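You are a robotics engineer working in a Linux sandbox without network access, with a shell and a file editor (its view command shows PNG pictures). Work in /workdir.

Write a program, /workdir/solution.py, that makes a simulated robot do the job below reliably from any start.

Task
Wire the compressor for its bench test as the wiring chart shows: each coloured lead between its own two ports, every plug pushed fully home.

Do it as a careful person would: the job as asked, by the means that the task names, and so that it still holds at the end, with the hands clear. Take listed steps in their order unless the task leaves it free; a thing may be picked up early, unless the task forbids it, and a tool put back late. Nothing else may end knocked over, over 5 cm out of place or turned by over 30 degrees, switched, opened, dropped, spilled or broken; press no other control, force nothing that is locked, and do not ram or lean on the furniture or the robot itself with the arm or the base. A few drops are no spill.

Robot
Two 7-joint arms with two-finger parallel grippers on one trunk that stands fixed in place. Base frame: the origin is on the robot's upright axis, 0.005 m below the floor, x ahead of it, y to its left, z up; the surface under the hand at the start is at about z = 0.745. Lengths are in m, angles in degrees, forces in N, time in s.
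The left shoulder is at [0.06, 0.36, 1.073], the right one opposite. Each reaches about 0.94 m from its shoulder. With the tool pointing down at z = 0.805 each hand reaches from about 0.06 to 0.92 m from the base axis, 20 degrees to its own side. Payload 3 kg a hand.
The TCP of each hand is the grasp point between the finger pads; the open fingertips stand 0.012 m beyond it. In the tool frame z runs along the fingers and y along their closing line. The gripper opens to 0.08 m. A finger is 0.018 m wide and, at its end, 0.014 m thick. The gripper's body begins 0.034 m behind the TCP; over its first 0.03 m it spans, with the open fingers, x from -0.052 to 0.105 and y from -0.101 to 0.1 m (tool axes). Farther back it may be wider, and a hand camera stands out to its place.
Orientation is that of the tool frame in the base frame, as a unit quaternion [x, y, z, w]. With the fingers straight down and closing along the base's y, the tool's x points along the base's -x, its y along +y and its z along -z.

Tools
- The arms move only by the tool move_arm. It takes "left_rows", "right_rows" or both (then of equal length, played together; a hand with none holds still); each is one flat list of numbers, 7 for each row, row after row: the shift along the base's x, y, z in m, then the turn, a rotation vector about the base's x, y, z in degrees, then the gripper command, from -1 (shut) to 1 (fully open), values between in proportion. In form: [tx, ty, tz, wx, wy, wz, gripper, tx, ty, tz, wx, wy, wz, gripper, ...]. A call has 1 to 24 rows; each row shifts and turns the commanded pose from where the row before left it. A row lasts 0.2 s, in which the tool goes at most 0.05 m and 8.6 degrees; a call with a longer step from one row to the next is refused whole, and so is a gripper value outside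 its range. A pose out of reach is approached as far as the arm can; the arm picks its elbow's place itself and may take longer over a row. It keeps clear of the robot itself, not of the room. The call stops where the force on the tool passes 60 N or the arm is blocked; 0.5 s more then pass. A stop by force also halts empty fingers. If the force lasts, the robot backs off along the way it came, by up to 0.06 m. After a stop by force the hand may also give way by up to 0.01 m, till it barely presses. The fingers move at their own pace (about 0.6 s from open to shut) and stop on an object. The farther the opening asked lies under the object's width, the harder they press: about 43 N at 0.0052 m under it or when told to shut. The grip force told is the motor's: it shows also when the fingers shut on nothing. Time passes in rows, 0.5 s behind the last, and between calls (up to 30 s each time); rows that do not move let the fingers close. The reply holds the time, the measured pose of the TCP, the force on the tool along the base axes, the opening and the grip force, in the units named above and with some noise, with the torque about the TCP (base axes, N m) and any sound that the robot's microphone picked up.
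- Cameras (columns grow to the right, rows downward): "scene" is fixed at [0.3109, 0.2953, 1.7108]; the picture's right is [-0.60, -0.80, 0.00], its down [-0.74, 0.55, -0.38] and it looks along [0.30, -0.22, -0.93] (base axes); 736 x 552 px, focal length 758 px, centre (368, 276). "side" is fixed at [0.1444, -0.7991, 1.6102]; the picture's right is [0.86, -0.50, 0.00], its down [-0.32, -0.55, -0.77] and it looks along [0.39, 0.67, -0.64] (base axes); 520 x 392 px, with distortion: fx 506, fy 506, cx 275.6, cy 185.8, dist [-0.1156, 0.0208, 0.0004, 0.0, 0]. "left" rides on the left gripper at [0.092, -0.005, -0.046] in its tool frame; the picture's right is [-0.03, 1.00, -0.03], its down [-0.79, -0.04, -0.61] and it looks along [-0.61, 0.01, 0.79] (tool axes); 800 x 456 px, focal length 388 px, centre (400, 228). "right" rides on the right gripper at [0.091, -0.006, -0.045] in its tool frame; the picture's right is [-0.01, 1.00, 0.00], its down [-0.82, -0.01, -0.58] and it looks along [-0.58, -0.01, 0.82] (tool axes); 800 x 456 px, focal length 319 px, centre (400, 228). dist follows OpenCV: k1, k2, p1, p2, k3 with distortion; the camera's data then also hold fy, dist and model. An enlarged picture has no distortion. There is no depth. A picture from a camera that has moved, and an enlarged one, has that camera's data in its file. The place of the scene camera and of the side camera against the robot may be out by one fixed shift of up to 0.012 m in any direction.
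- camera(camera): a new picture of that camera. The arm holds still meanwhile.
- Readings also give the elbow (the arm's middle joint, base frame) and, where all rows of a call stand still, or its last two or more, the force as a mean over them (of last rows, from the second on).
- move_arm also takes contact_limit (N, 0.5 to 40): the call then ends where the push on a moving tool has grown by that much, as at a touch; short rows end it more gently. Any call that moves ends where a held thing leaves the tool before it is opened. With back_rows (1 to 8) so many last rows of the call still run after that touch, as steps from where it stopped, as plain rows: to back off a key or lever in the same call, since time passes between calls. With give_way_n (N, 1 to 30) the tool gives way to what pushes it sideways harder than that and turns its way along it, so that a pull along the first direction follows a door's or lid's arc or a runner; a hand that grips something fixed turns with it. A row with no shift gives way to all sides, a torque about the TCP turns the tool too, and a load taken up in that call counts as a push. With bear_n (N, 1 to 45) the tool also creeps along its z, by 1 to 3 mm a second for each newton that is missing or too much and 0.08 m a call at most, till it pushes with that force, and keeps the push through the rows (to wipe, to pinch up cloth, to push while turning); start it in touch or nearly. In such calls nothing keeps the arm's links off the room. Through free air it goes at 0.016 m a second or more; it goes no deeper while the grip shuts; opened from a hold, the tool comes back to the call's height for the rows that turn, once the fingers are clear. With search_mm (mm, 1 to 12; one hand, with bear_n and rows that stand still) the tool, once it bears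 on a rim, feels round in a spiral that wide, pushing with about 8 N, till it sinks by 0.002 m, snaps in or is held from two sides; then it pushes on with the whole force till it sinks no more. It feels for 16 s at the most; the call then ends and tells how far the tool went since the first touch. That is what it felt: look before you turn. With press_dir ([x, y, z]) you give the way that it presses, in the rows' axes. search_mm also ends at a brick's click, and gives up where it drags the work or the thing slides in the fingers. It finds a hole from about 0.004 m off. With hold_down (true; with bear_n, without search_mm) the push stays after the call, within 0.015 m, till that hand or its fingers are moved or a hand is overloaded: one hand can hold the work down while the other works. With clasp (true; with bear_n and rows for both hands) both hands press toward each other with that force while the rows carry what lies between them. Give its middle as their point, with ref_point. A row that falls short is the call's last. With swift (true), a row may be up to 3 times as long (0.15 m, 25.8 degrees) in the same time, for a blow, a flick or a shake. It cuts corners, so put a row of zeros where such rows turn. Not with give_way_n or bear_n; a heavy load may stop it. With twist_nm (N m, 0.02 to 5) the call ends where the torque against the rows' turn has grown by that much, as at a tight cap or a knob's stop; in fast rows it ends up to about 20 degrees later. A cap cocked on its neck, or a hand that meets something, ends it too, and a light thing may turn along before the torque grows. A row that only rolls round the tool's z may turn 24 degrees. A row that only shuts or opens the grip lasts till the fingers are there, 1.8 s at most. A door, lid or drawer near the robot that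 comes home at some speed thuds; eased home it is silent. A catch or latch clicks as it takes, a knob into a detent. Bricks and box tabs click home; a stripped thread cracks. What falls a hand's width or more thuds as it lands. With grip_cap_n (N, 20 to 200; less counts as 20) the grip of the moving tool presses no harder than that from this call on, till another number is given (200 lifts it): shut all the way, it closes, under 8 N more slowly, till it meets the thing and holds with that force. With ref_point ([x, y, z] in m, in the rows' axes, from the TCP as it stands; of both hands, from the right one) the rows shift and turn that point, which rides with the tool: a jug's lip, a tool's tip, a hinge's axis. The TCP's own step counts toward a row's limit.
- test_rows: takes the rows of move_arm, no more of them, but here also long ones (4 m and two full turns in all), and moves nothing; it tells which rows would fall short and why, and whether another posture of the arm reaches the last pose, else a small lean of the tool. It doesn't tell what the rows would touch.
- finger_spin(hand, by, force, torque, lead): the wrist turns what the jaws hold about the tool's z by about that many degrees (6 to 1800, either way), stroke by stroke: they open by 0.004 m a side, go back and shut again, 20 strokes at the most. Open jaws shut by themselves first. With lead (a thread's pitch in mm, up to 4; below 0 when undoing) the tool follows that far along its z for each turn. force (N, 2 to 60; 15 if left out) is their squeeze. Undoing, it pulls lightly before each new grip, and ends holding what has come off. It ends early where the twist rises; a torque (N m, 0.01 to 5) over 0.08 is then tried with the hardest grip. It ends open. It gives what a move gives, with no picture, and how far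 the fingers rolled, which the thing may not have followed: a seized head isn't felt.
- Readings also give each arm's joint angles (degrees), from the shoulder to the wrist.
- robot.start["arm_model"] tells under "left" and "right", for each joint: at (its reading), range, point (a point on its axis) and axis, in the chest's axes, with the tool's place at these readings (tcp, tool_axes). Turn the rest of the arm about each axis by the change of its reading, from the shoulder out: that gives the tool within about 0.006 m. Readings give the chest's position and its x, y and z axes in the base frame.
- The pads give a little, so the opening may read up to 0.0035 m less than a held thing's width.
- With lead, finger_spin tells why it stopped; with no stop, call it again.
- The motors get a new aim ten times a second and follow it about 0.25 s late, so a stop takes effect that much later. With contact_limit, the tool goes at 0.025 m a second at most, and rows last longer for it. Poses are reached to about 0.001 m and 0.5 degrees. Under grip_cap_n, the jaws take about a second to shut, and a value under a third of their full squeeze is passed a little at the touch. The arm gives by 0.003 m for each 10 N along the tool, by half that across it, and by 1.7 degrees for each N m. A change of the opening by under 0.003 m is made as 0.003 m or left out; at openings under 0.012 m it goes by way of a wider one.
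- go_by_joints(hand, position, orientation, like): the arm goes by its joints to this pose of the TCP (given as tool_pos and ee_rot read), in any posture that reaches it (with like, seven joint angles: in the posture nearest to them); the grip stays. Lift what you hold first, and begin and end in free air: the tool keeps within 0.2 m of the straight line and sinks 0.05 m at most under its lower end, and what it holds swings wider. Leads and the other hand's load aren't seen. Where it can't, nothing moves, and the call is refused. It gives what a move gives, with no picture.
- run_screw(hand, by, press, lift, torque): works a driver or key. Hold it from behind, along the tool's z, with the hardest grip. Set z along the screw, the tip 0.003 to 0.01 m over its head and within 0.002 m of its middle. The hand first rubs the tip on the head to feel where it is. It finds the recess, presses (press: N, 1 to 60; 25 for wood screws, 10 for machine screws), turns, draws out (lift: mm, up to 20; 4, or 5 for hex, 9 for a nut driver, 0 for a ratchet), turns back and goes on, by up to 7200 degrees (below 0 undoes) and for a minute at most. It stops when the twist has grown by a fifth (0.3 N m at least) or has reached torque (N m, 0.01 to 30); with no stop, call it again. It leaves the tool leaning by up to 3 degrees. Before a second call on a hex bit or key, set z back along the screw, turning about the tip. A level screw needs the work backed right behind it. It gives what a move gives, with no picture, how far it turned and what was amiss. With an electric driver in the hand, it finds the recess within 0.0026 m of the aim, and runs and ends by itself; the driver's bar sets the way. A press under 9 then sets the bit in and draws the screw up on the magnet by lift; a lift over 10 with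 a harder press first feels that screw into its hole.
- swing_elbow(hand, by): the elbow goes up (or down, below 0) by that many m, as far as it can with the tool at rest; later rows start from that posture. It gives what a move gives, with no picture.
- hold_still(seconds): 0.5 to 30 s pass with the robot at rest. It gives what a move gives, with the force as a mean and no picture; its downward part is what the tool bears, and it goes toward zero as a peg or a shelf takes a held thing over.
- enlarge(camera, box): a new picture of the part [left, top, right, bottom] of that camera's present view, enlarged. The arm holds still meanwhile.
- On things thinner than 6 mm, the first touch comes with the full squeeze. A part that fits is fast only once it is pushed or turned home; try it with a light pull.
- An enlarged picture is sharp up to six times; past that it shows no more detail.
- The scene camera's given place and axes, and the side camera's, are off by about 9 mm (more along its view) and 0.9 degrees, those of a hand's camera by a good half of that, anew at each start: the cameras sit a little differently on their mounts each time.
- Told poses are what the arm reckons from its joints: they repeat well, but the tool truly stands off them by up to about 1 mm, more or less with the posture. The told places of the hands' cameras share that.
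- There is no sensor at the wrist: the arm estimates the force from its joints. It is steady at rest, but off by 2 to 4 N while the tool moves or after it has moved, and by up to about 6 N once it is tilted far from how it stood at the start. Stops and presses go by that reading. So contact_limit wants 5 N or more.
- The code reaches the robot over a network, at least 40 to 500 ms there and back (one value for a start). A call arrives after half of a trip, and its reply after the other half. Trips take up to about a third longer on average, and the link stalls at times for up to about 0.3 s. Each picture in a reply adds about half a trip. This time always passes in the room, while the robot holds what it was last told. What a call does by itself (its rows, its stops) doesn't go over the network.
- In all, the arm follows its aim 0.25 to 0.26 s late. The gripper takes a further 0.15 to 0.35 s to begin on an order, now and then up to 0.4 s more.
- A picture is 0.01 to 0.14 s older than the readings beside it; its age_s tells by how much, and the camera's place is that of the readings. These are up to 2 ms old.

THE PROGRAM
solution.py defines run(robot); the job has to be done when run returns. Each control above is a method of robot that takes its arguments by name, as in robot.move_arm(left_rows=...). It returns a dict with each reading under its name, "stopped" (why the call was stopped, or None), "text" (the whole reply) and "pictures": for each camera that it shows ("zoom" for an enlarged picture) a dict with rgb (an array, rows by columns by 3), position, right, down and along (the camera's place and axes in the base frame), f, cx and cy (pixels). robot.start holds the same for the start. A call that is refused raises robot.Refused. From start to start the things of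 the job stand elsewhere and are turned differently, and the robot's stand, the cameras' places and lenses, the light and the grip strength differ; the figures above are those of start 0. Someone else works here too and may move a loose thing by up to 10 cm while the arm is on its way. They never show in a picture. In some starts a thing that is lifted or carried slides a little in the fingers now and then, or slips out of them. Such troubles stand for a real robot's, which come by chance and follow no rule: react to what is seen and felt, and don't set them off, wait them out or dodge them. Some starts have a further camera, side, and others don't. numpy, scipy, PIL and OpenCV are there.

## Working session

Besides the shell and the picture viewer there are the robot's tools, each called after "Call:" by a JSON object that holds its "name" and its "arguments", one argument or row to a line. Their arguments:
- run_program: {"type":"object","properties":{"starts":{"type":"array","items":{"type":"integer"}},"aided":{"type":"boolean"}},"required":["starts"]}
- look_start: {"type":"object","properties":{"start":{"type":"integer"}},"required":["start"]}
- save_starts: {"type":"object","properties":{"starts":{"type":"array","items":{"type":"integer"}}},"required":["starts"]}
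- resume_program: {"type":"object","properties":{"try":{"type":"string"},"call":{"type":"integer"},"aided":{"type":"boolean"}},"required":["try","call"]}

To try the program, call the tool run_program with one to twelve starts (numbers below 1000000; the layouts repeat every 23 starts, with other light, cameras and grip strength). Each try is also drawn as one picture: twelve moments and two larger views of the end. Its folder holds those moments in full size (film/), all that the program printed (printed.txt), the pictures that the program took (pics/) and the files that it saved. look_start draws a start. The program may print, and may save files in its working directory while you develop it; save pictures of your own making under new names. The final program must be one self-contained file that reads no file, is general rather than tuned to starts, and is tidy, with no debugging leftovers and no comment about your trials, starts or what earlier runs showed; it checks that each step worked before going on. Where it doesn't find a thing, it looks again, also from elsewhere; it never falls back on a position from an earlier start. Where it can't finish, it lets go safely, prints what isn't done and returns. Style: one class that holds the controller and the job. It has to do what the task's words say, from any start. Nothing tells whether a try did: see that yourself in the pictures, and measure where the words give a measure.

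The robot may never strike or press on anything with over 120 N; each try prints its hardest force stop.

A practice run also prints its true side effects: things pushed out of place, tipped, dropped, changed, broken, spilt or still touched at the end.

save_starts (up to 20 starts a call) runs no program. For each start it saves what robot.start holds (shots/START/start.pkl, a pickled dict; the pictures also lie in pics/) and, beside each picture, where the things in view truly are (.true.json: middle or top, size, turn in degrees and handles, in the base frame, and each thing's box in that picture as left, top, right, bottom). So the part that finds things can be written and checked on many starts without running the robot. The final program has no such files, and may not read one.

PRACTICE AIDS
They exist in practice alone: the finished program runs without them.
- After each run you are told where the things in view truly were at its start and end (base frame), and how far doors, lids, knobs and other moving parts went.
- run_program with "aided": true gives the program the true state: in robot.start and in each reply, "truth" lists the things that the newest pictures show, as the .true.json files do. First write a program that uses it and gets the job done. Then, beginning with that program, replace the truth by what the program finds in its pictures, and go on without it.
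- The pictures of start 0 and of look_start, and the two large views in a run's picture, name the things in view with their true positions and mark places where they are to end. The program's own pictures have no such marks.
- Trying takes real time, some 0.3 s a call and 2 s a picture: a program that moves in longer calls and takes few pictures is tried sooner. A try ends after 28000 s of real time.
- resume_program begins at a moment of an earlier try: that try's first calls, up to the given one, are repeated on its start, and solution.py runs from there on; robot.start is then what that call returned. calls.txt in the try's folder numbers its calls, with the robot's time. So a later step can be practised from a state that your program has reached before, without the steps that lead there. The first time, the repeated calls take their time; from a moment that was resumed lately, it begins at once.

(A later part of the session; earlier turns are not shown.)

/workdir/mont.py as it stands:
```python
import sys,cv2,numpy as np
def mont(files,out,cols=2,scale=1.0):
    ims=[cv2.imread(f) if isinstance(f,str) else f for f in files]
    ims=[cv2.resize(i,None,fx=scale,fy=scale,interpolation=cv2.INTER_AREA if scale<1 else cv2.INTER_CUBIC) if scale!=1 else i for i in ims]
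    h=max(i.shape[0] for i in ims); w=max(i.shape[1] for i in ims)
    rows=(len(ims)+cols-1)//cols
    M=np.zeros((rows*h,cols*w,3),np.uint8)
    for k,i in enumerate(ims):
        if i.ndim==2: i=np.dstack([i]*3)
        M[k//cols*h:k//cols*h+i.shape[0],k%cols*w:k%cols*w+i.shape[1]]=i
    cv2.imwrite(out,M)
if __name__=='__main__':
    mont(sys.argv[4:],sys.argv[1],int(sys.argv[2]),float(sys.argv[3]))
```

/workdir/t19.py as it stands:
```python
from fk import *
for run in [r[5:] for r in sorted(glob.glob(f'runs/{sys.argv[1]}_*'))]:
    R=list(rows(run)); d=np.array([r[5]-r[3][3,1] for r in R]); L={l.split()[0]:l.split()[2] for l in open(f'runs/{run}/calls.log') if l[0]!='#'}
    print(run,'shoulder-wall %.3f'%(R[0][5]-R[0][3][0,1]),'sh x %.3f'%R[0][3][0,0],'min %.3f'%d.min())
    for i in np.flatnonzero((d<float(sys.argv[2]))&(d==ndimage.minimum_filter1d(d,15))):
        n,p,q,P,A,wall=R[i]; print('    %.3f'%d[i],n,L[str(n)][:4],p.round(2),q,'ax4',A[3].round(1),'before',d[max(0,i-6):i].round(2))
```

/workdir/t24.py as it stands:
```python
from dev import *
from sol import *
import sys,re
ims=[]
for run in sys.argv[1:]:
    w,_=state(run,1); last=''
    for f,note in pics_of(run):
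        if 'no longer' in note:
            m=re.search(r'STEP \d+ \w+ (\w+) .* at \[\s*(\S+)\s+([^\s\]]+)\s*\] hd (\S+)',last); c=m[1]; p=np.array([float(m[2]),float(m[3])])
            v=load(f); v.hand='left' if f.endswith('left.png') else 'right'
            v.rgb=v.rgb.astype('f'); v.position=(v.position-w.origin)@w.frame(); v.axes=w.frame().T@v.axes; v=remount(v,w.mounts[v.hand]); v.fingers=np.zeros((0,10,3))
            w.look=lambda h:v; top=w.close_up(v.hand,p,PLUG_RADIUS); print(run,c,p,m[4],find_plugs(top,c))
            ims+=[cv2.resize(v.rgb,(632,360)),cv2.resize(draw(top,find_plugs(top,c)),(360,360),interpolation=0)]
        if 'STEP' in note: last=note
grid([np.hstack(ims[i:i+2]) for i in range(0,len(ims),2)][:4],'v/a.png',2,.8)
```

Call:
{"name": "run_program", "arguments": {
  "starts": [69,70,71,72,73,74,75,76,77,78,79,58]
}}

```text
start 69: the program ran to its end; ended at 1736 s after 1016 calls; force stops 0; side effects: none; picture: runs/014_start69/film.png
truly, at the start (base frame, m): brown test lead middle [0.67, 0.202, 0.747]; brown test plug middle [0.679, 0.394, 0.752], turned -6.0 degrees; brown test plug middle [0.661, 0.01, 0.752], turned -4.0 degrees; black test lead middle [0.689, 0.017, 0.747]; black test plug middle [0.729, 0.281, 0.752], turned 9.0 degrees; black test plug middle [0.649, -0.247, 0.752], turned 20.0 degrees; blue test lead middle [0.612, 0.148, 0.747]; blue test plug middle [0.624, 0.39, 0.752], turned 22.0 degrees; blue test plug middle [0.6, -0.094, 0.752], turned 17.0 degrees; red test lead middle [0.586, 0.003, 0.747]; red test plug middle [0.575, 0.225, 0.752], turned 13.0 degrees; red test plug middle [0.597, -0.219, 0.752], turned 16.0 degrees; yellow test lead middle [0.567, 0.177, 0.747]; yellow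 test plug middle [0.589, 0.398, 0.752], turned 1.0 degrees; yellow test plug middle [0.546, -0.045, 0.752], turned 6.0 degrees; green test lead middle [0.501, 0.122, 0.747]
truly, at the end (base frame, m): brown test lead middle [0.647, 0.244, 0.763]; brown test plug middle [0.748, 0.325, 0.776], turned 86.0 degrees; brown test plug middle [0.738, 0.159, 0.776], turned 86.0 degrees; black test lead middle [0.604, -0.016, 0.756]; black test plug middle [0.736, 0.117, 0.776], turned 78.0 degrees; black test plug middle [0.718, -0.17, 0.776], turned -97.0 degrees; blue test lead middle [0.622, 0.166, 0.759]; blue test plug middle [0.746, 0.283, 0.776], turned -87.0 degrees; blue test plug middle [0.73, 0.036, 0.776], turned -140.0 degrees; red test lead middle [0.61, -0.102, 0.759]; red test plug middle [0.726, -0.006, 0.776], turned 31.0 degrees; red test plug middle [0.715, -0.212, 0.776], turned -104.0 degrees; yellow test lead middle [0.609, -0.143, 0.76]; yellow test plug middle [0.725, -0.048, 0.776], turned -57.0 degrees; yellow test plug middle [0.713, -0.254, 0.776], turned -100.0 degrees; green test lead middle [0.6, 0.066, 0.758]
All leads are wired as the chart shows.

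start 70: the program ran to its end; ended at 1645 s after 889 calls; force stops 0; side effects: none; picture: runs/014_start70/film.png
truly, at the start (base frame, m): brown test lead middle [0.71, 0.206, 0.737]; brown test plug middle [0.687, 0.394, 0.741], turned 0.0 degrees; brown test plug middle [0.733, 0.017, 0.741], turned 3.0 degrees; black test lead middle [0.686, 0.03, 0.737]; black test plug middle [0.671, 0.294, 0.741], turned 5.0 degrees; black test plug middle [0.706, -0.233, 0.741], turned 8.0 degrees; blue test lead middle [0.665, 0.101, 0.738]; blue test plug middle [0.608, 0.334, 0.741], turned 16.0 degrees; blue test plug middle [0.711, -0.133, 0.741], turned -78.0 degrees; red test lead middle [0.716, -0.058, 0.737]; red test plug middle [0.692, 0.161, 0.741], turned 7.0 degrees; red test plug middle [0.742, -0.276, 0.741], turned 95.0 degrees; yellow test lead middle [0.584, 0.196, 0.738]; yellow test plug middle [0.571, 0.415, 0.741], turned -178.0 degrees; yellow test plug middle [0.595, -0.024, 0.741], turned -15.0 degrees; green test lead middle [0.587, 0.059, 0.736]
truly, at the end (base frame, m): brown test lead middle [0.66, 0.295, 0.75]; brown test plug middle [0.75, 0.385, 0.763], turned -83.0 degrees; brown test plug middle [0.764, 0.221, 0.763], turned -92.0 degrees; black test lead middle [0.657, 0.033, 0.744]; black test plug middle [0.766, 0.182, 0.763], turned 89.0 degrees; black test plug middle [0.792, -0.108, 0.763], turned -91.0 degrees; blue test lead middle [0.651, 0.212, 0.746]; blue test plug middle [0.753, 0.346, 0.763], turned 92.0 degrees; blue test plug middle [0.775, 0.096, 0.763], turned 97.0 degrees; red test lead middle [0.679, -0.055, 0.751]; red test plug middle [0.778, 0.057, 0.763], turned 96.0 degrees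; red test plug middle [0.795, -0.146, 0.763], turned 94.0 degrees; yellow test lead middle [0.681, -0.088, 0.751]; yellow test plug middle [0.782, 0.019, 0.763], turned -64.0 degrees; yellow test plug middle [0.799, -0.185, 0.763], turned 17.0 degrees; green test lead middle [0.645, 0.11, 0.747]
A step failed and will be tried anew: the brown plug did not go in
All leads are wired as the chart shows.

start 71: the program ran to its end; ended at 1475 s after 812 calls; force stops 0; side effects: none; picture: runs/014_start71/film.png
truly, at the start (base frame, m): brown test lead middle [0.774, 0.25, 0.735]; brown test plug middle [0.823, 0.433, 0.739], turned -22.0 degrees; brown test plug middle [0.725, 0.068, 0.739], turned -20.0 degrees; black test lead middle [0.707, 0.119, 0.735]; black test plug middle [0.72, 0.383, 0.739], turned 2.0 degrees; black test plug middle [0.693, -0.145, 0.739], turned 10.0 degrees; blue test lead middle [0.654, 0.114, 0.735]; blue test plug middle [0.664, 0.353, 0.739], turned 4.0 degrees; blue test plug middle [0.644, -0.125, 0.739], turned 5.0 degrees; red test lead middle [0.571, 0.067, 0.736]; red test plug middle [0.548, 0.284, 0.739], turned -169.0 degrees; red test plug middle [0.601, -0.15, 0.739], turned 7.0 degrees; yellow test lead middle [0.618, 0.176, 0.735]; yellow test plug middle [0.624, 0.395, 0.739], turned -2.0 degrees; yellow test plug middle [0.611, -0.043, 0.739], turned -2.0 degrees; green test lead middle [0.551, 0.058, 0.735]
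truly, at the end (base frame, m): brown test lead middle [0.706, 0.252, 0.746]; brown test plug middle [0.806, 0.33, 0.761], turned 93.0 degrees; brown test plug middle [0.798, 0.167, 0.76], turned 88.0 degrees; black test lead middle [0.669, -0.009, 0.742]; black test plug middle [0.796, 0.13, 0.76], turned -77.0 degrees; black test plug middle [0.783, -0.163, 0.76], turned -99.0 degrees; blue test lead middle [0.686, 0.174, 0.745]; blue test plug middle [0.804, 0.293, 0.76], turned 15.0 degrees; blue test plug middle [0.793, 0.041, 0.76], turned -97.0 degrees; red test lead middle [0.678, -0.089, 0.749]; red test plug middle [0.792, 0.003, 0.76], turned -77.0 degrees; red test plug middle [0.78, -0.2, 0.761], turned 70.0 degrees; yellow test lead middle [0.677, -0.128, 0.745]; yellow test plug middle [0.79, -0.034, 0.76], turned 44.0 degrees; yellow test plug middle [0.779, -0.237, 0.76], turned -100.0 degrees; green test lead middle [0.668, 0.073, 0.745]
All leads are wired as the chart shows.

start 72: the program ran to its end; ended at 1503 s after 761 calls; force stops 0; side effects: none; picture: runs/014_start72/film.png
truly, at the start (base frame, m): brown test lead middle [0.705, 0.228, 0.748]; brown test plug middle [0.755, 0.41, 0.748], turned 162.0 degrees; brown test plug middle [0.68, 0.04, 0.748], turned -3.0 degrees; black test lead middle [0.691, 0.062, 0.744]; black test plug middle [0.665, 0.326, 0.748], turned 6.0 degrees; black test plug middle [0.72, -0.201, 0.748], turned 19.0 degrees; blue test lead middle [0.717, 0.249, 0.744]; blue test plug middle [0.73, 0.486, 0.748], turned -11.0 degrees; blue test plug middle [0.715, 0.01, 0.748], turned -2.0 degrees; red test lead middle [0.601, 0.038, 0.744]; red test plug middle [0.621, 0.256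, 0.748], turned -56.0 degrees; red test plug middle [0.585, -0.181, 0.748], turned -13.0 degrees; yellow test lead middle [0.575, 0.329, 0.745]; yellow test plug middle [0.574, 0.549, 0.748], turned 178.0 degrees; yellow test plug middle [0.579, 0.109, 0.749], turned -76.0 degrees; green test lead middle [0.587, 0.162, 0.745]
truly, at the end (base frame, m): brown test lead middle [0.676, 0.31, 0.762]; brown test plug middle [0.775, 0.39, 0.771], turned 88.0 degrees; brown test plug middle [0.77, 0.226, 0.771], turned 87.0 degrees; black test lead middle [0.641, 0.048, 0.752]; black test plug middle [0.768, 0.187, 0.771], turned 61.0 degrees; black test plug middle [0.758, -0.104, 0.771], turned 140.0 degrees; blue test lead middle [0.656, 0.231, 0.755]; blue test plug middle [0.774, 0.351, 0.771], turned 40.0 degrees; blue test plug middle [0.766, 0.1, 0.771], turned -82.0 degrees; red test lead middle [0.651, -0.034, 0.756]; red test plug middle [0.764, 0.062, 0.771], turned -84.0 degrees; red test plug middle [0.756, -0.143, 0.771], turned -113.0 degrees; yellow test lead middle [0.65, -0.071, 0.757]; yellow test plug middle [0.763, 0.023, 0.771], turned -47.0 degrees; yellow test plug middle [0.755, -0.181, 0.771], turned 82.0 degrees; green test lead middle [0.638, 0.13, 0.755]
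All leads are wired as the chart shows.

start 73: the program ran to its end; ended at 2068 s after 1165 calls; force stops 0; side effects: none; picture: runs/014_start73/film.png
truly, at the start (base frame, m): brown test lead middle [0.736, 0.141, 0.745]; brown test plug middle [0.7, 0.326, 0.749], turned 4.0 degrees; brown test plug middle [0.771, -0.045, 0.749], turned 6.0 degrees; black test lead middle [0.702, 0.011, 0.747]; black test plug middle [0.653, 0.267, 0.749], turned 16.0 degrees; black test plug middle [0.757, -0.246, 0.749], turned -174.0 degrees; blue test lead middle [0.684, 0.109, 0.746]; blue test plug middle [0.661, 0.343, 0.749], turned 21.0 degrees; blue test plug middle [0.691, -0.128, 0.749], turned 11.0 degrees; red test lead middle [0.648, -0.011, 0.745]; red test plug middle [0.611, 0.205, 0.749], turned 11.0 degrees; red test plug middle [0.686, -0.227, 0.749], turned 11.0 degrees; yellow test lead middle [0.529, 0.12, 0.745]; yellow test plug middle [0.465, 0.329, 0.749], turned 18.0 degrees; yellow test plug middle [0.594, -0.09, 0.749], turned 19.0 degrees; green test lead middle [0.577, 0.155, 0.745]
truly, at the end (base frame, m): brown test lead middle [0.669, 0.26, 0.759]; brown test plug middle [0.758, 0.355, 0.771], turned 37.0 degrees; brown test plug middle [0.768, 0.192, 0.77], turned -170.0 degrees; black test lead middle [0.718, 0.052, 0.758]; black test plug middle [0.771, 0.155, 0.77], turned -127.0 degrees; black test plug middle [0.79, -0.137, 0.771], turned -87.0 degrees; blue test lead middle [0.683, 0.181, 0.758]; blue test plug middle [0.76, 0.319, 0.771], turned -87.0 degrees; blue test plug middle [0.778, 0.066, 0.771], turned -85.0 degrees; red test lead middle [0.679, -0.078, 0.755]; red test plug middle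 [0.781, 0.029, 0.771], turned 45.0 degrees; red test plug middle [0.792, -0.174, 0.771], turned 101.0 degrees; yellow test lead middle [0.681, -0.114, 0.757]; yellow test plug middle [0.784, -0.008, 0.771], turned -22.0 degrees; yellow test plug middle [0.795, -0.211, 0.77], turned -107.0 degrees; green test lead middle [0.649, 0.096, 0.756]
A step failed and will be tried anew: the black lead is caught
All leads are wired as the chart shows.

start 74: the program ran to its end; ended at 1380 s after 792 calls; force stops 0; side effects: none; picture: runs/014_start74/film.png
truly, at the start (base frame, m): brown test lead middle [0.721, 0.227, 0.748]; brown test plug middle [0.693, 0.415, 0.748], turned -170.0 degrees; brown test plug middle [0.744, 0.039, 0.748], turned 2.0 degrees; black test lead middle [0.713, 0.071, 0.745]; black test plug middle [0.764, 0.33, 0.748], turned -28.0 degrees; black test plug middle [0.682, -0.191, 0.748], turned 52.0 degrees; blue test lead middle [0.717, 0.17, 0.746]; blue test plug middle [0.75, 0.405, 0.748], turned -10.0 degrees; blue test plug middle [0.708, -0.067, 0.748], turned 176.0 degrees; red test lead middle [0.61, -0.048, 0.744]; red test plug middle [0.606, 0.171, 0.748], turned 2.0 degrees; red test plug middle [0.614, -0.267, 0.748], turned 4.0 degrees; yellow test lead middle [0.551, 0.225, 0.744]; yellow test plug middle [0.54, 0.444, 0.748], turned 4.0 degrees; yellow test plug middle [0.563, 0.006, 0.748], turned 5.0 degrees; green test lead middle [0.53, 0.045, 0.744]
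truly, at the end (base frame, m): brown test lead middle [0.667, 0.239, 0.759]; brown test plug middle [0.762, 0.322, 0.77], turned 87.0 degrees; brown test plug middle [0.765, 0.159, 0.77], turned 92.0 degrees; black test lead middle [0.647, -0.022, 0.752]; black test plug middle [0.766, 0.122, 0.77], turned -13.0 degrees; black test plug middle [0.769, -0.171, 0.77], turned 123.0 degrees; blue test lead middle [0.652, 0.15, 0.755]; blue test plug middle [0.763, 0.285, 0.77], turned -88.0 degrees; blue test plug middle [0.768, 0.032, 0.77], turned -90.0 degrees; red test lead middle [0.662, -0.107, 0.755]; red test plug middle [0.769, -0.005, 0.77], turned -73.0 degrees; red test plug middle [0.771, -0.208, 0.77], turned 180.0 degrees; yellow test lead middle [0.662, -0.142, 0.756]; yellow test plug middle [0.769, -0.042, 0.77], turned 70.0 degrees; yellow test plug middle [0.771, -0.245, 0.77], turned 91.0 degrees; green test lead middle [0.64, 0.058, 0.756]
All leads are wired as the chart shows.

start 75: the program ran to its end; ended at 1842 s after 1012 calls; force stops 1, the hardest at 60 N; side effects: none; picture: runs/014_start75/film.png
truly, at the start (base frame, m): brown test lead middle [0.737, 0.073, 0.753]; brown test plug middle [0.729, 0.262, 0.755], turned 0.0 degrees; brown test plug middle [0.731, -0.116, 0.755], turned 175.0 degrees; black test lead middle [0.747, 0.106, 0.751]; black test plug middle [0.805, 0.363, 0.755], turned -17.0 degrees; black test plug middle [0.68, -0.145, 0.755], turned 177.0 degrees; blue test lead middle [0.661, 0.076, 0.752]; blue test plug middle [0.681, 0.314, 0.755], turned 14.0 degrees; blue test plug middle [0.64, -0.163, 0.755], turned 2.0 degrees; red test lead middle [0.624, -0.081, 0.752];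 red test plug middle [0.621, 0.138, 0.755], turned 1.0 degrees; red test plug middle [0.628, -0.301, 0.755], turned -2.0 degrees; yellow test lead middle [0.603, 0.165, 0.753]; yellow test plug middle [0.613, 0.384, 0.756], turned 174.0 degrees; yellow test plug middle [0.633, -0.047, 0.756], turned 22.0 degrees; green test lead middle [0.577, -0.072, 0.753]
truly, at the end (base frame, m): brown test lead middle [0.687, 0.203, 0.763]; brown test plug middle [0.786, 0.281, 0.777], turned 87.0 degrees; brown test plug middle [0.779, 0.117, 0.777], turned 88.0 degrees; black test lead middle [0.65, -0.057, 0.759]; black test plug middle [0.777, 0.079, 0.777], turned -59.0 degrees; black test plug middle [0.766, -0.212, 0.777], turned -99.0 degrees; blue test lead middle [0.667, 0.12, 0.762]; blue test plug middle [0.784, 0.243, 0.777], turned 84.0 degrees; blue test plug middle [0.775, -0.009, 0.777], turned -151.0 degrees; red test lead middle [0.661, -0.144, 0.761]; red test plug middle [0.774, -0.047, 0.777], turned -7.0 degrees; red test plug middle [0.764, -0.25, 0.777], turned -139.0 degrees; yellow test lead middle [0.677, -0.159, 0.766]; yellow test plug middle [0.772, -0.084, 0.777], turned -99.0 degrees; yellow test plug middle [0.763, -0.288, 0.778], turned -93.0 degrees; green test lead middle [0.648, 0.022, 0.762]
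All leads are wired as the chart shows.

start 76: the program ran to its end; ended at 1492 s after 839 calls; force stops 0; side effects: none; picture: runs/014_start76/film.png
truly, at the start (base frame, m): brown test lead middle [0.693, 0.15, 0.74]; brown test plug middle [0.706, 0.341, 0.744], turned -5.0 degrees; brown test plug middle [0.68, -0.041, 0.744], turned -4.0 degrees; black test lead middle [0.661, 0.014, 0.739]; black test plug middle [0.67, 0.28, 0.744], turned 12.0 degrees; black test plug middle [0.652, -0.253, 0.744], turned 23.0 degrees; blue test lead middle [0.618, 0.189, 0.74]; blue test plug middle [0.646, 0.43, 0.744], turned 12.0 degrees; blue test plug middle [0.59, -0.051, 0.744], turned 10.0 degrees; red test lead middle [0.57, 0.02, 0.74]; red test plug middle [0.573, 0.242, 0.744], turned 5.0 degrees; red test plug middle [0.567, -0.202, 0.744], turned 9.0 degrees; yellow test lead middle [0.564, 0.178, 0.74]; yellow test plug middle [0.581, 0.399, 0.744], turned -1.0 degrees; yellow test plug middle [0.547, -0.043, 0.744], turned -1.0 degrees; green test lead middle [0.536, 0.175, 0.739]
truly, at the end (base frame, m): brown test lead middle [0.65, 0.269, 0.752]; brown test plug middle [0.753, 0.345, 0.768], turned -101.0 degrees; brown test plug middle [0.743, 0.179, 0.768], turned -167.0 degrees; black test lead middle [0.607, 0.004, 0.748]; black test plug middle [0.74, 0.138, 0.768], turned -90.0 degrees; black test plug middle [0.722, -0.15, 0.768], turned -96.0 degrees; blue test lead middle [0.627, 0.188, 0.751]; blue test plug middle [0.751, 0.304, 0.768], turned 68.0 degrees; blue test plug middle [0.734, 0.055, 0.768], turned -96.0 degrees; red test lead middle [0.616, -0.081, 0.751]; red test plug middle [0.732, 0.014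, 0.768], turned -11.0 degrees; red test plug middle [0.719, -0.191, 0.768], turned -108.0 degrees; yellow test lead middle [0.613, -0.121, 0.753]; yellow test plug middle [0.729, -0.027, 0.768], turned 69.0 degrees; yellow test plug middle [0.717, -0.232, 0.768], turned -77.0 degrees; green test lead middle [0.606, 0.087, 0.751]
All leads are wired as the chart shows.

start 77: the program ran to its end; ended at 1993 s after 1199 calls; force stops 1, the hardest at 73 N; side effects: none; picture: runs/014_start77/film.png
truly, at the start (base frame, m): brown test lead middle [0.746, 0.207, 0.739]; brown test plug middle [0.757, 0.398, 0.742], turned 174.0 degrees; brown test plug middle [0.715, 0.021, 0.742], turned -20.0 degrees; black test lead middle [0.699, 0.001, 0.738]; black test plug middle [0.722, 0.264, 0.742], turned 175.0 degrees; black test plug middle [0.678, -0.264, 0.742], turned -8.0 degrees; blue test lead middle [0.708, 0.124, 0.739]; blue test plug middle [0.657, 0.353, 0.742], turned -179.0 degrees; blue test plug middle [0.739, -0.103, 0.742], turned -13.0 degrees; red test lead middle [0.525, 0.017, 0.738]; red test plug middle [0.477, 0.234, 0.742], turned 14.0 degrees; red test plug middle [0.572, -0.199, 0.742], turned -73.0 degrees; yellow test lead middle [0.593, 0.137, 0.739]; yellow test plug middle [0.607, 0.356, 0.742], turned -4.0 degrees; yellow test plug middle [0.581, -0.083, 0.742], turned 180.0 degrees; green test lead middle [0.57, -0.038, 0.738]
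truly, at the end (base frame, m): brown test lead middle [0.653, 0.238, 0.75]; brown test plug middle [0.749, 0.322, 0.766], turned 90.0 degrees; brown test plug middle [0.752, 0.157, 0.766], turned 92.0 degrees; black test lead middle [0.633, -0.03, 0.746]; black test plug middle [0.754, 0.116, 0.766], turned 62.0 degrees; black test plug middle [0.76, -0.173, 0.766], turned 176.0 degrees; blue test lead middle [0.638, 0.154, 0.752]; blue test plug middle [0.75, 0.281, 0.766], turned 93.0 degrees; blue test plug middle [0.755, 0.032, 0.766], turned 75.0 degrees; red test lead middle [0.649, -0.113, 0.752]; red test plug middle [0.755, -0.009, 0.766], turned 76.0 degrees; red test plug middle [0.761, -0.214, 0.766], turned -144.0 degrees; yellow test lead middle [0.656, -0.151, 0.759]; yellow test plug middle [0.756, -0.05, 0.766], turned -83.0 degrees; yellow test plug middle [0.761, -0.255, 0.766], turned -89.0 degrees; green test lead middle [0.637, 0.026, 0.758]
A step failed and will be tried anew: the green lead is no longer where it was
A step failed and will be tried anew: the green lead is no longer where it was
A step failed and will be tried anew: the green lead is no longer where it was
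A step failed and will be tried anew: the green lead is no longer where it was
A step failed and will be tried anew: the green lead is no longer where it was
A step failed and will be tried anew: the green lead is no longer where it was
All leads are wired as the chart shows.

start 78: the program ran to its end; ended at 1455 s after 847 calls; force stops 0; side effects: none; picture: runs/014_start78/film.png
truly, at the start (base frame, m): brown test lead middle [0.723, 0.276, 0.738]; brown test plug middle [0.705, 0.465, 0.742], turned -1.0 degrees; brown test plug middle [0.742, 0.086, 0.742], turned -5.0 degrees; black test lead middle [0.683, 0.07, 0.741]; black test plug middle [0.665, 0.335, 0.742], turned -1.0 degrees; black test plug middle [0.672, -0.192, 0.742], turned 167.0 degrees; blue test lead middle [0.7, 0.117, 0.739]; blue test plug middle [0.75, 0.353, 0.742], turned -18.0 degrees; blue test plug middle [0.646, -0.118, 0.742], turned 164.0 degrees; red test lead middle [0.595, 0.026, 0.738]; red test plug middle [0.598, 0.247, 0.742], turned -179.0 degrees; red test plug middle [0.593, -0.196, 0.742], turned 23.0 degrees; yellow test lead middle [0.537, 0.132, 0.739]; yellow test plug middle [0.48, 0.346, 0.742], turned -168.0 degrees; yellow test plug middle [0.583, -0.083, 0.743], turned -9.0 degrees; green test lead middle [0.596, 0.199, 0.739]
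truly, at the end (base frame, m): brown test lead middle [0.654, 0.27, 0.751]; brown test plug middle [0.749, 0.356, 0.766], turned -53.0 degrees; brown test plug middle [0.756, 0.191, 0.766], turned -87.0 degrees; black test lead middle [0.642, 0.001, 0.747]; black test plug middle [0.759, 0.15, 0.766], turned -10.0 degrees; black test plug middle [0.773, -0.139, 0.766], turned -99.0 degrees; blue test lead middle [0.641, 0.184, 0.748]; blue test plug middle [0.75, 0.315, 0.766], turned 80.0 degrees; blue test plug middle [0.763, 0.066, 0.766], turned -104.0 degrees; red test lead middle [0.659, -0.081, 0.75]; red test plug middle [0.764, 0.025, 0.766], turned 48.0 degrees; red test plug middle [0.774, -0.18, 0.766], turned -93.0 degrees; yellow test lead middle [0.662, -0.12, 0.752]; yellow test plug middle [0.767, -0.016, 0.766], turned -50.0 degrees; yellow test plug middle [0.778, -0.221, 0.766], turned -55.0 degrees; green test lead middle [0.632, 0.083, 0.749]
All leads are wired as the chart shows.

start 79: the program ran to its end; ended at 1447 s after 752 calls; force stops 0; side effects: none; picture: runs/014_start79/film.png
truly, at the start (base frame, m): brown test lead middle [0.722, 0.155, 0.741]; brown test plug middle [0.728, 0.347, 0.745], turned -3.0 degrees; brown test plug middle [0.716, -0.037, 0.745], turned -2.0 degrees; black test lead middle [0.745, 0.0, 0.741]; black test plug middle [0.759, 0.267, 0.745], turned 11.0 degrees; black test plug middle [0.731, -0.266, 0.745], turned 22.0 degrees; blue test lead middle [0.659, 0.139, 0.741]; blue test plug middle [0.663, 0.381, 0.745], turned 16.0 degrees; blue test plug middle [0.655, -0.102, 0.745], turned 14.0 degrees; red test lead middle [0.6, -0.017, 0.741]; red test plug middle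 [0.614, 0.203, 0.745], turned -157.0 degrees; red test plug middle [0.587, -0.239, 0.745], turned -10.0 degrees; yellow test lead middle [0.596, 0.109, 0.743]; yellow test plug middle [0.607, 0.331, 0.745], turned -5.0 degrees; yellow test plug middle [0.578, -0.112, 0.745], turned 177.0 degrees; green test lead middle [0.574, -0.004, 0.741]
truly, at the end (base frame, m): brown test lead middle [0.689, 0.226, 0.753]; brown test plug middle [0.789, 0.305, 0.769], turned 88.0 degrees; brown test plug middle [0.783, 0.139, 0.769], turned 88.0 degrees; black test lead middle [0.653, -0.04, 0.749]; black test plug middle [0.781, 0.098, 0.769], turned -24.0 degrees; black test plug middle [0.772, -0.19, 0.769], turned 133.0 degrees; blue test lead middle [0.666, 0.145, 0.752]; blue test plug middle [0.787, 0.264, 0.769], turned 37.0 degrees; blue test plug middle [0.777, 0.015, 0.769], turned -96.0 degrees; red test lead middle [0.664, -0.123, 0.752]; red test plug middle [0.777, -0.026, 0.769], turned 47.0 degrees; red test plug middle [0.77, -0.231, 0.769], turned -113.0 degrees; yellow test lead middle [0.662, -0.164, 0.753]; yellow test plug middle [0.775, -0.067, 0.769], turned 52.0 degrees; yellow test plug middle [0.769, -0.272, 0.769], turned -146.0 degrees; green test lead middle [0.648, 0.043, 0.752]
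All leads are wired as the chart shows.

start 58: the program ran to its end; ended at 1638 s after 873 calls; force stops 0; side effects: none; picture: runs/014_start58/film.png
truly, at the start (base frame, m): brown test lead middle [0.759, 0.183, 0.739]; brown test plug middle [0.744, 0.373, 0.743], turned 2.0 degrees; brown test plug middle [0.774, -0.008, 0.743], turned 4.0 degrees; black test lead middle [0.709, 0.128, 0.739]; black test plug middle [0.68, 0.392, 0.743], turned 15.0 degrees; black test plug middle [0.738, -0.137, 0.743], turned 25.0 degrees; blue test lead middle [0.658, 0.035, 0.739]; blue test plug middle [0.634, 0.275, 0.743], turned 21.0 degrees; blue test plug middle [0.681, -0.205, 0.743], turned 20.0 degrees; red test lead middle [0.625, -0.051, 0.739]; red test plug middle [0.616, 0.17, 0.743], turned 2.0 degrees; red test plug middle [0.633, -0.272, 0.743], turned 5.0 degrees; yellow test lead middle [0.561, 0.169, 0.74]; yellow test plug middle [0.497, 0.377, 0.743], turned -168.0 degrees; yellow test plug middle [0.693, 0.004, 0.743], turned -21.0 degrees; green test lead middle [0.577, 0.166, 0.739]
truly, at the end (base frame, m): brown test lead middle [0.682, 0.249, 0.751]; brown test plug middle [0.776, 0.336, 0.767], turned -87.0 degrees; brown test plug middle [0.784, 0.171, 0.766], turned -97.0 degrees; black test lead middle [0.669, -0.018, 0.747]; black test plug middle [0.786, 0.13, 0.766], turned 83.0 degrees; black test plug middle [0.798, -0.159, 0.766], turned 140.0 degrees; blue test lead middle [0.669, 0.167, 0.75]; blue test plug middle [0.778, 0.295, 0.767], turned -47.0 degrees; blue test plug middle [0.789, 0.046, 0.767], turned -89.0 degrees; red test lead middle [0.686, -0.1, 0.751]; red test plug middle [0.791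, 0.006, 0.766], turned 13.0 degrees; red test plug middle [0.8, -0.199, 0.767], turned -94.0 degrees; yellow test lead middle [0.688, -0.139, 0.753]; yellow test plug middle [0.793, -0.035, 0.766], turned 74.0 degrees; yellow test plug middle [0.802, -0.24, 0.767], turned 4.0 degrees; green test lead middle [0.659, 0.064, 0.749]
All leads are wired as the chart shows.
```

```bash
cd /workdir && for r in runs/014_*; do echo $r $(grep '## END' $r/calls.log | cut -c7-34) thud $(grep -c thud $r/calls.log) pop $(grep -c pop $r/calls.log) ref $(grep -c REFUSED $r/calls.log) $(grep -o "'heard': [^,}]*" $r/calls.log | grep -v snap | sort | uniq -c | cut -c1-80); done; python3 t19.py 014 .135 | grep -v 'min 0.1[4-9]'; for r in 75 77; do grep -B5 -A3 'passed its limit' runs/014_start$r/calls.log | sed 's/q\[[^]]*\] el[-0-9.]*//' | cut -c1-330; done; python3 t27.py 014 | grep -v '^  touch'
```

```text
runs/014_start58 home 12 steps 26 fails 0 or thud 0 pop 0 ref 0
runs/014_start69 home 12 steps 33 fails 0 or thud 0 pop 0 ref 0
runs/014_start70 home 12 steps 24 fails 1 or thud 0 pop 0 ref 0
runs/014_start71 home 12 steps 26 fails 0 or thud 0 pop 0 ref 1
runs/014_start72 home 12 steps 23 fails 0 or thud 0 pop 0 ref 0
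runs/014_start73 home 12 steps 43 fails 1 or thud 0 pop 0 ref 0
runs/014_start74 home 12 steps 26 fails 0 or thud 0 pop 0 ref 0
runs/014_start75 home 12 steps 30 fails 0 or thud 0 pop 0 ref 0
runs/014_start76 home 12 steps 24 fails 0 or thud 0 pop 0 ref 0
runs/014_start77 home 12 steps 43 fails 6 or thud 1 pop 0 ref 0 1 'heard': 'thud'
runs/014_start78 home 12 steps 27 fails 0 or thud 0 pop 0 ref 0
runs/014_start79 home 12 steps 25 fails 0 or thud 0 pop 0 ref 0
548 997.7 move_arm {'contact_limit': 40}  l n2 p[0.7503, 0.2822, 0.784] F[-40.2, 2.6, 2.6] w0.0105  
549 998.7 move_arm {'contact_limit': 40}  l n2 p[0.7504, 0.2822, 0.784] F[-40.3, 2.6, 2.4] w0.0105  
550 999.8 move_arm {'contact_limit': 40}  l n2 p[0.7504, 0.2823, 0.7841] F[-44.0, 2.4, 1.7] w0.0105  
551 1000.9 move_arm {'contact_limit': 40}  l n2 p[0.7505, 0.2823, 0.7841] F[-47.7, 2.3, 3.1] w0.0105  
552 1002.0 move_arm {'contact_limit': 40}  l n2 p[0.7505, 0.2823, 0.7841] F[-50.0, 3.3, 4.0] w0.0105  
553 1003.5 move_arm {'contact_limit': 40}  l n2 p[0.7544, 0.2822, 0.7858] F[-2.5, -0.5, 2.3] w0.0109  {'stopped': 'stopped in row 2 (left hand): the force on the tool passed its limit at 60 N (the readings are from after the stop); the commanded pose is now the measured one', 'heard': 'snap', 'stops so far': '1, the hardest at 6
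554 1004.6 move_arm {'contact_limit': 40}  l n2 p[0.7544, 0.2821, 0.7858] F[-0.1, -0.5, -0.1] w0.0109  {'stops so far': '1, the hardest at 60 N'}
555 1006.1 move_arm   l n2 p[0.7544, 0.2821, 0.7858] F[0.0, -0.6, -0.4] w0.0179  {'stops so far': '1, the hardest at 60 N'}
556 1008.3 move_arm {'contact_limit': 10}  l n1 p[0.7536, 0.2823, 0.8235] F[0.4, 0.2, -1.9] w0.0179  {'stops so far': '1, the hardest at 60 N'}
1073 1808.4 move_arm {'contact_limit': 8}  r n10 p[0.5967, -0.1883, 0.7514] F[-0.4, -2.1, 2.0] w0.0023  {'stopped': "stopped in row 10 (right hand): the force on the tool changed by as much as was asked; the commanded pose now lies on the row's line, as far along as the tool got", 'stopped in row 10 (right hand)': "the force on 
1074 1810.2 move_arm   r n2 p[0.5966, -0.1892, 0.7512] F[-1.0, -3.3, 2.5] w0.0383  
1075 1813.1 move_arm {'contact_limit': 10}  r n2 p[0.5962, -0.1888, 0.8094] F[-0.7, -1.1, 1.6] w0.0383  
1076 1814.7 move_arm   r n2 p[0.5964, -0.1886, 0.8094] F[-1.5, -1.1, 1.0] w0.0799  
1077 1815.8 move_arm   r n3 p[0.5969, -0.1892, 0.8744] F[-0.4, 1.2, -0.1] w0.0799  
1078 1817.3 go_by_joints   r n0 p[0.602, -0.1852, 0.9925] F[-0.7, 0.4, 1.9] w0.0799  {'stopped': 'stopped (right hand): the force on the tool passed its limit at 73 N (the readings are from after the stop); the commanded pose is now the measured one', 'heard': 'thud', 'stops so far': '1, the hardest at 73 N', 'stopped (right han
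1079 1819.1 move_arm   r n6 p[0.5812, -0.2192, 1.1529] F[-1.0, 0.8, 1.8] w0.0799  {'stops so far': '1, the hardest at 73 N'}
1080 1820.6 move_arm   l n5 p[0.5702, 0.2786, 1.1548] F[0.4, -2.7, 3.1] w0.0799  r n5 p[0.582, -0.2196, 1.1542] F[-0.8, 0.5, 1.4] w0.0799 q[38, -17, -21, 132, -21, 39, -150] el-0.40 {'stops so far': '1, the hardest at 73 N'}
1081 None enlarge {'camera': 'left', 'box': [178, 21, 597, 241]}  
(0, 20) 122 end x [-3.6 -1.8 -0.1  1.2  2.1] end z [-0.5  0.   0.6]
(0, 30) 4 end x [0.4 0.4 0.6 1.5 1.9] end z [0.  0.3 0.5]
(180, -8) 18 end x [-2.2 -1.3 -0.3  1.4  2.1] end z [-0.4  0.   0.8]

014_start70 12 l 0 20 t [-11.1, -0.4, -0.5] s [-6.3, 0.0, 0.9] p [-0.9, 0.4, 0.2] False
014_start70 18 l 0 20 t [-13.7, 0.0, -0.2] s [-11.1, 0.8, 1.4] p [-7.2, 0.8, 1.3] False
014_start71 14 l 180 -8 t [-16.4, -0.6, -0.1] s [-7.7, 0.0, 0.5] p [-2.2, 0.1, -0.4] True
014_start71 18 l 0 20 t [-15.2, 0.1, -0.7] s [-7.7, 0.2, -0.4] p [-2.8, 0.2, -0.2] True
014_start75 17 l 0 20 t [-10.6, -0.2, 0.1] s [-5.4, -0.6, 1.5] p [-3.9, -0.5, 1.3] False
014_start77 15 l 180 -8 t [-11.1, -0.5, -0.4] s [-6.2, -2.0, 1.5] p [8.8, -1.2, 0.8] False
014_start77 16 l 0 20 t [-18.9, -0.0, 0.6] s [-9.1, -1.2, -1.7] p [0.6, -0.9, -1.0] True
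014_start77 38 l 0 20 t [-15.6, 0.1, 0.3] s [-5.8, -0.1, 0.7] p [-1.8, 0.1, 1.0] True
014_start78 15 l 0 20 t [-14.9, -0.1, 0.8] s [-6.5, -0.3, 1.2] p [-1.5, -0.3, 1.0] True
014_start79 20 l 0 20 t [-14.5, -0.8, -0.1] s [0.4, -0.0, 0.1] p [0.4, -0.0, 0.1] True
```

```bash
cd /workdir && grep '##' runs/014_start77/calls.log | grep -B2 'no longer' | grep STEP | cut -c1-130; python3 t24.py 014_start77 | cut -c1-200
```

```text
## STEP 31 shift green right cord at [-0.306 -0.252] hd -30 turn 0 lean 0 roll 0 behind 0.16 -> 8 [-0.126 -0.37 ] cpu 0.8
## STEP 32 shift green right cord at [-0.319 -0.244] hd -35 turn 0 lean 0 roll 0 behind 0.17 -> 8 [-0.426 -0.202] cpu 0.7
## STEP 34 shift green right cord at [-0.292 -0.244] hd -69 turn 0 lean 0 roll 0 behind 0.16 -> 8 [-0.126 -0.406] cpu 1.0
## STEP 35 shift green right cord at [-0.298 -0.222] hd -80 turn 0 lean 0 roll 0 behind 0.18 -> 8 [-0.126 -0.382] cpu 0.9
## STEP 36 shift green right cord at [-0.299 -0.206] hd -84 turn 0 lean 0 roll 0 behind 0.20 -> 8 [-0.126 -0.37 ] cpu 0.8
## STEP 37 shift green right cord at [-0.298 -0.189] hd -90 turn 0 lean 0 roll 0 behind 0.21 -> 8 [-0.21 -0.16] cpu 0.8
014_start77 green [-0.306 -0.252] -30 []
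014_start77 green [-0.319 -0.244] -35 [namespace(place=array([-0.423 , -0.1635]), heading=np.float64(2.0), score=np.float64(0.617465005664477))]
014_start77 green [-0.292 -0.244] -69 []
014_start77 green [-0.298 -0.222] -80 []
014_start77 green [-0.299 -0.206] -84 []
014_start77 green [-0.298 -0.189] -90 [namespace(place=array([-0.2622, -0.085 ]), heading=np.float64(272.0), score=np.float64(0.7060407114646816))]
```

View /workdir/v/a.png

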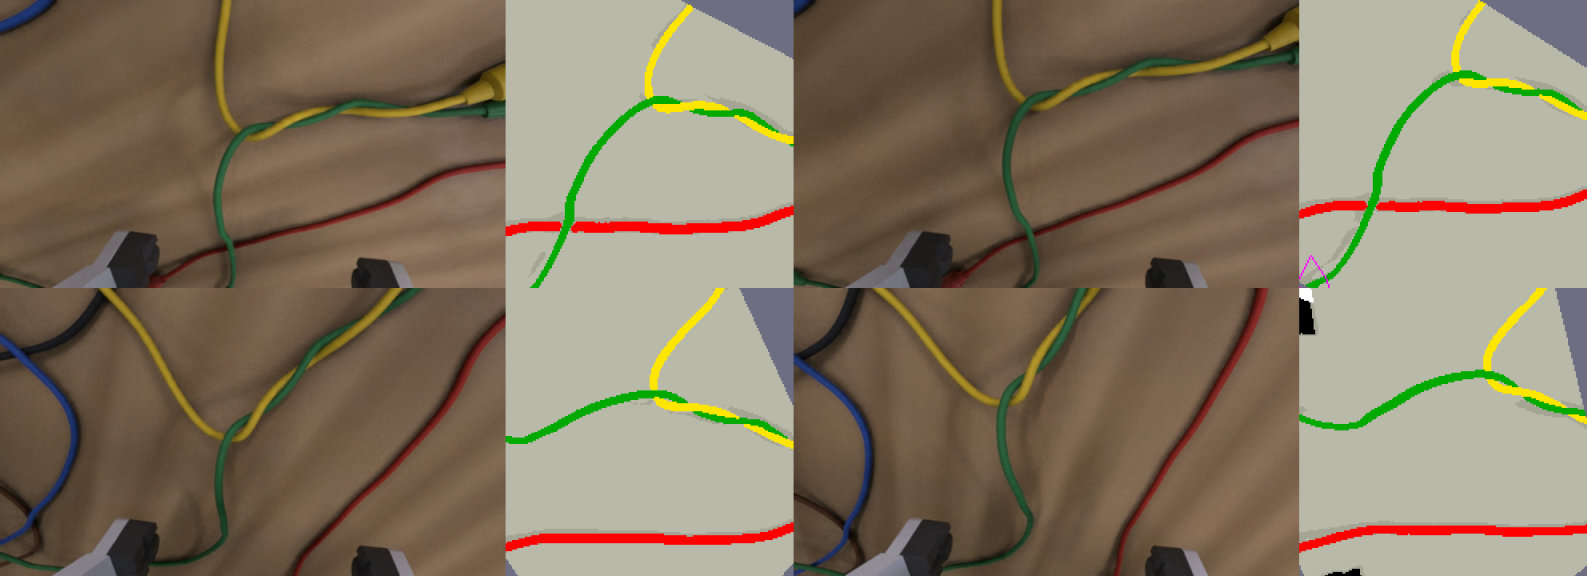

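```bash
cd /workdir && grep -B22 'passed its limit' runs/014_start77/calls.log | sed 's/q\[[^]]*\] el[-0-9.]*//' | cut -c1-150 | head -18; python3 mont.py v/b.png 3 .7 runs/014_start77/map{01,14,22,25,28,30,38,39,40,41,42,43}.png
```

```text
1058 None enlarge {'camera': 'left', 'box': [178, 21, 597, 241]}  
1059 None enlarge {'camera': 'right', 'box': [211, 60, 684, 298]}  
1060 1779.6 move_arm   l n5 p[0.5708, 0.2781, 1.1547] F[-0.8, -1.3, 0.9] w0.0799  r n5 p[0.5817, -0.2192, 1.1546] F[-0.6, 0.3, 1.3] w0.0799 q[30, -10,
1061 None enlarge {'camera': 'left', 'box': [192, 118, 601, 313]}  
1062 None enlarge {'camera': 'right', 'box': [211, 156, 674, 391]}  
## STEP 40 shift yellow right cord at [-0.246 -0.268] hd 176 turn -180 lean 0 roll 0 behind 0.14 -> 11 [-0.174 -0.508] cpu 0.5
1063 1782.1 move_arm   l n3 p[0.5686, 0.3588, 1.1549] F[0.0, -1.9, 0.5] w0.0799  
1064 1783.9 go_by_joints   r n0 p[0.5193, 0.0486, 0.8746] F[-1.5, 0.4, 1.4] w0.0799  
1065 1785.0 move_arm   r n3 p[0.52, 0.0497, 0.81] F[-1.6, -0.1, 0.7] w0.0799  
1066 None camera {'camera': 'right'}  
1067 1786.9 move_arm   r n6 p[0.5216, 0.0538, 0.8102] F[-0.6, -1.8, 0.6] w0.0142  
1068 1787.8 move_arm   r n1 p[0.5211, 0.0541, 0.7832] F[-1.3, -0.5, -0.7] w0.0142  
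1069 1790.2 move_arm {'contact_limit': 8}  r n9 p[0.5209, 0.0536, 0.7477] F[-1.5, 1.1, 1.6] w0.0142  
1070 1791.5 move_arm   r n2 p[0.5209, 0.0535, 0.7477] F[-1.5, 1.2, 1.4] w0.0023  
## refit [2.1 5. ] -19.3 miss [-0.6 -0.4 -0. ] w 0.0023
1071 1794.8 move_arm {'contact_limit': 12}  r n2 p[0.5218, 0.0539, 0.814] F[-2.2, 0.6, -0.2] w0.0023  
1072 1805.6 move_arm {'contact_limit': 12}  r n6 p[0.5967, -0.1891, 0.7854] F[-1.7, 0.4, 0.2] w0.0023  
1073 1808.4 move_arm {'contact_limit': 8}  r n10 p[0.5967, -0.1883, 0.7514] F[-0.4, -2.1, 2.0] w0.0023  {'stopped': "stopped in row 10 (right hand): t
```

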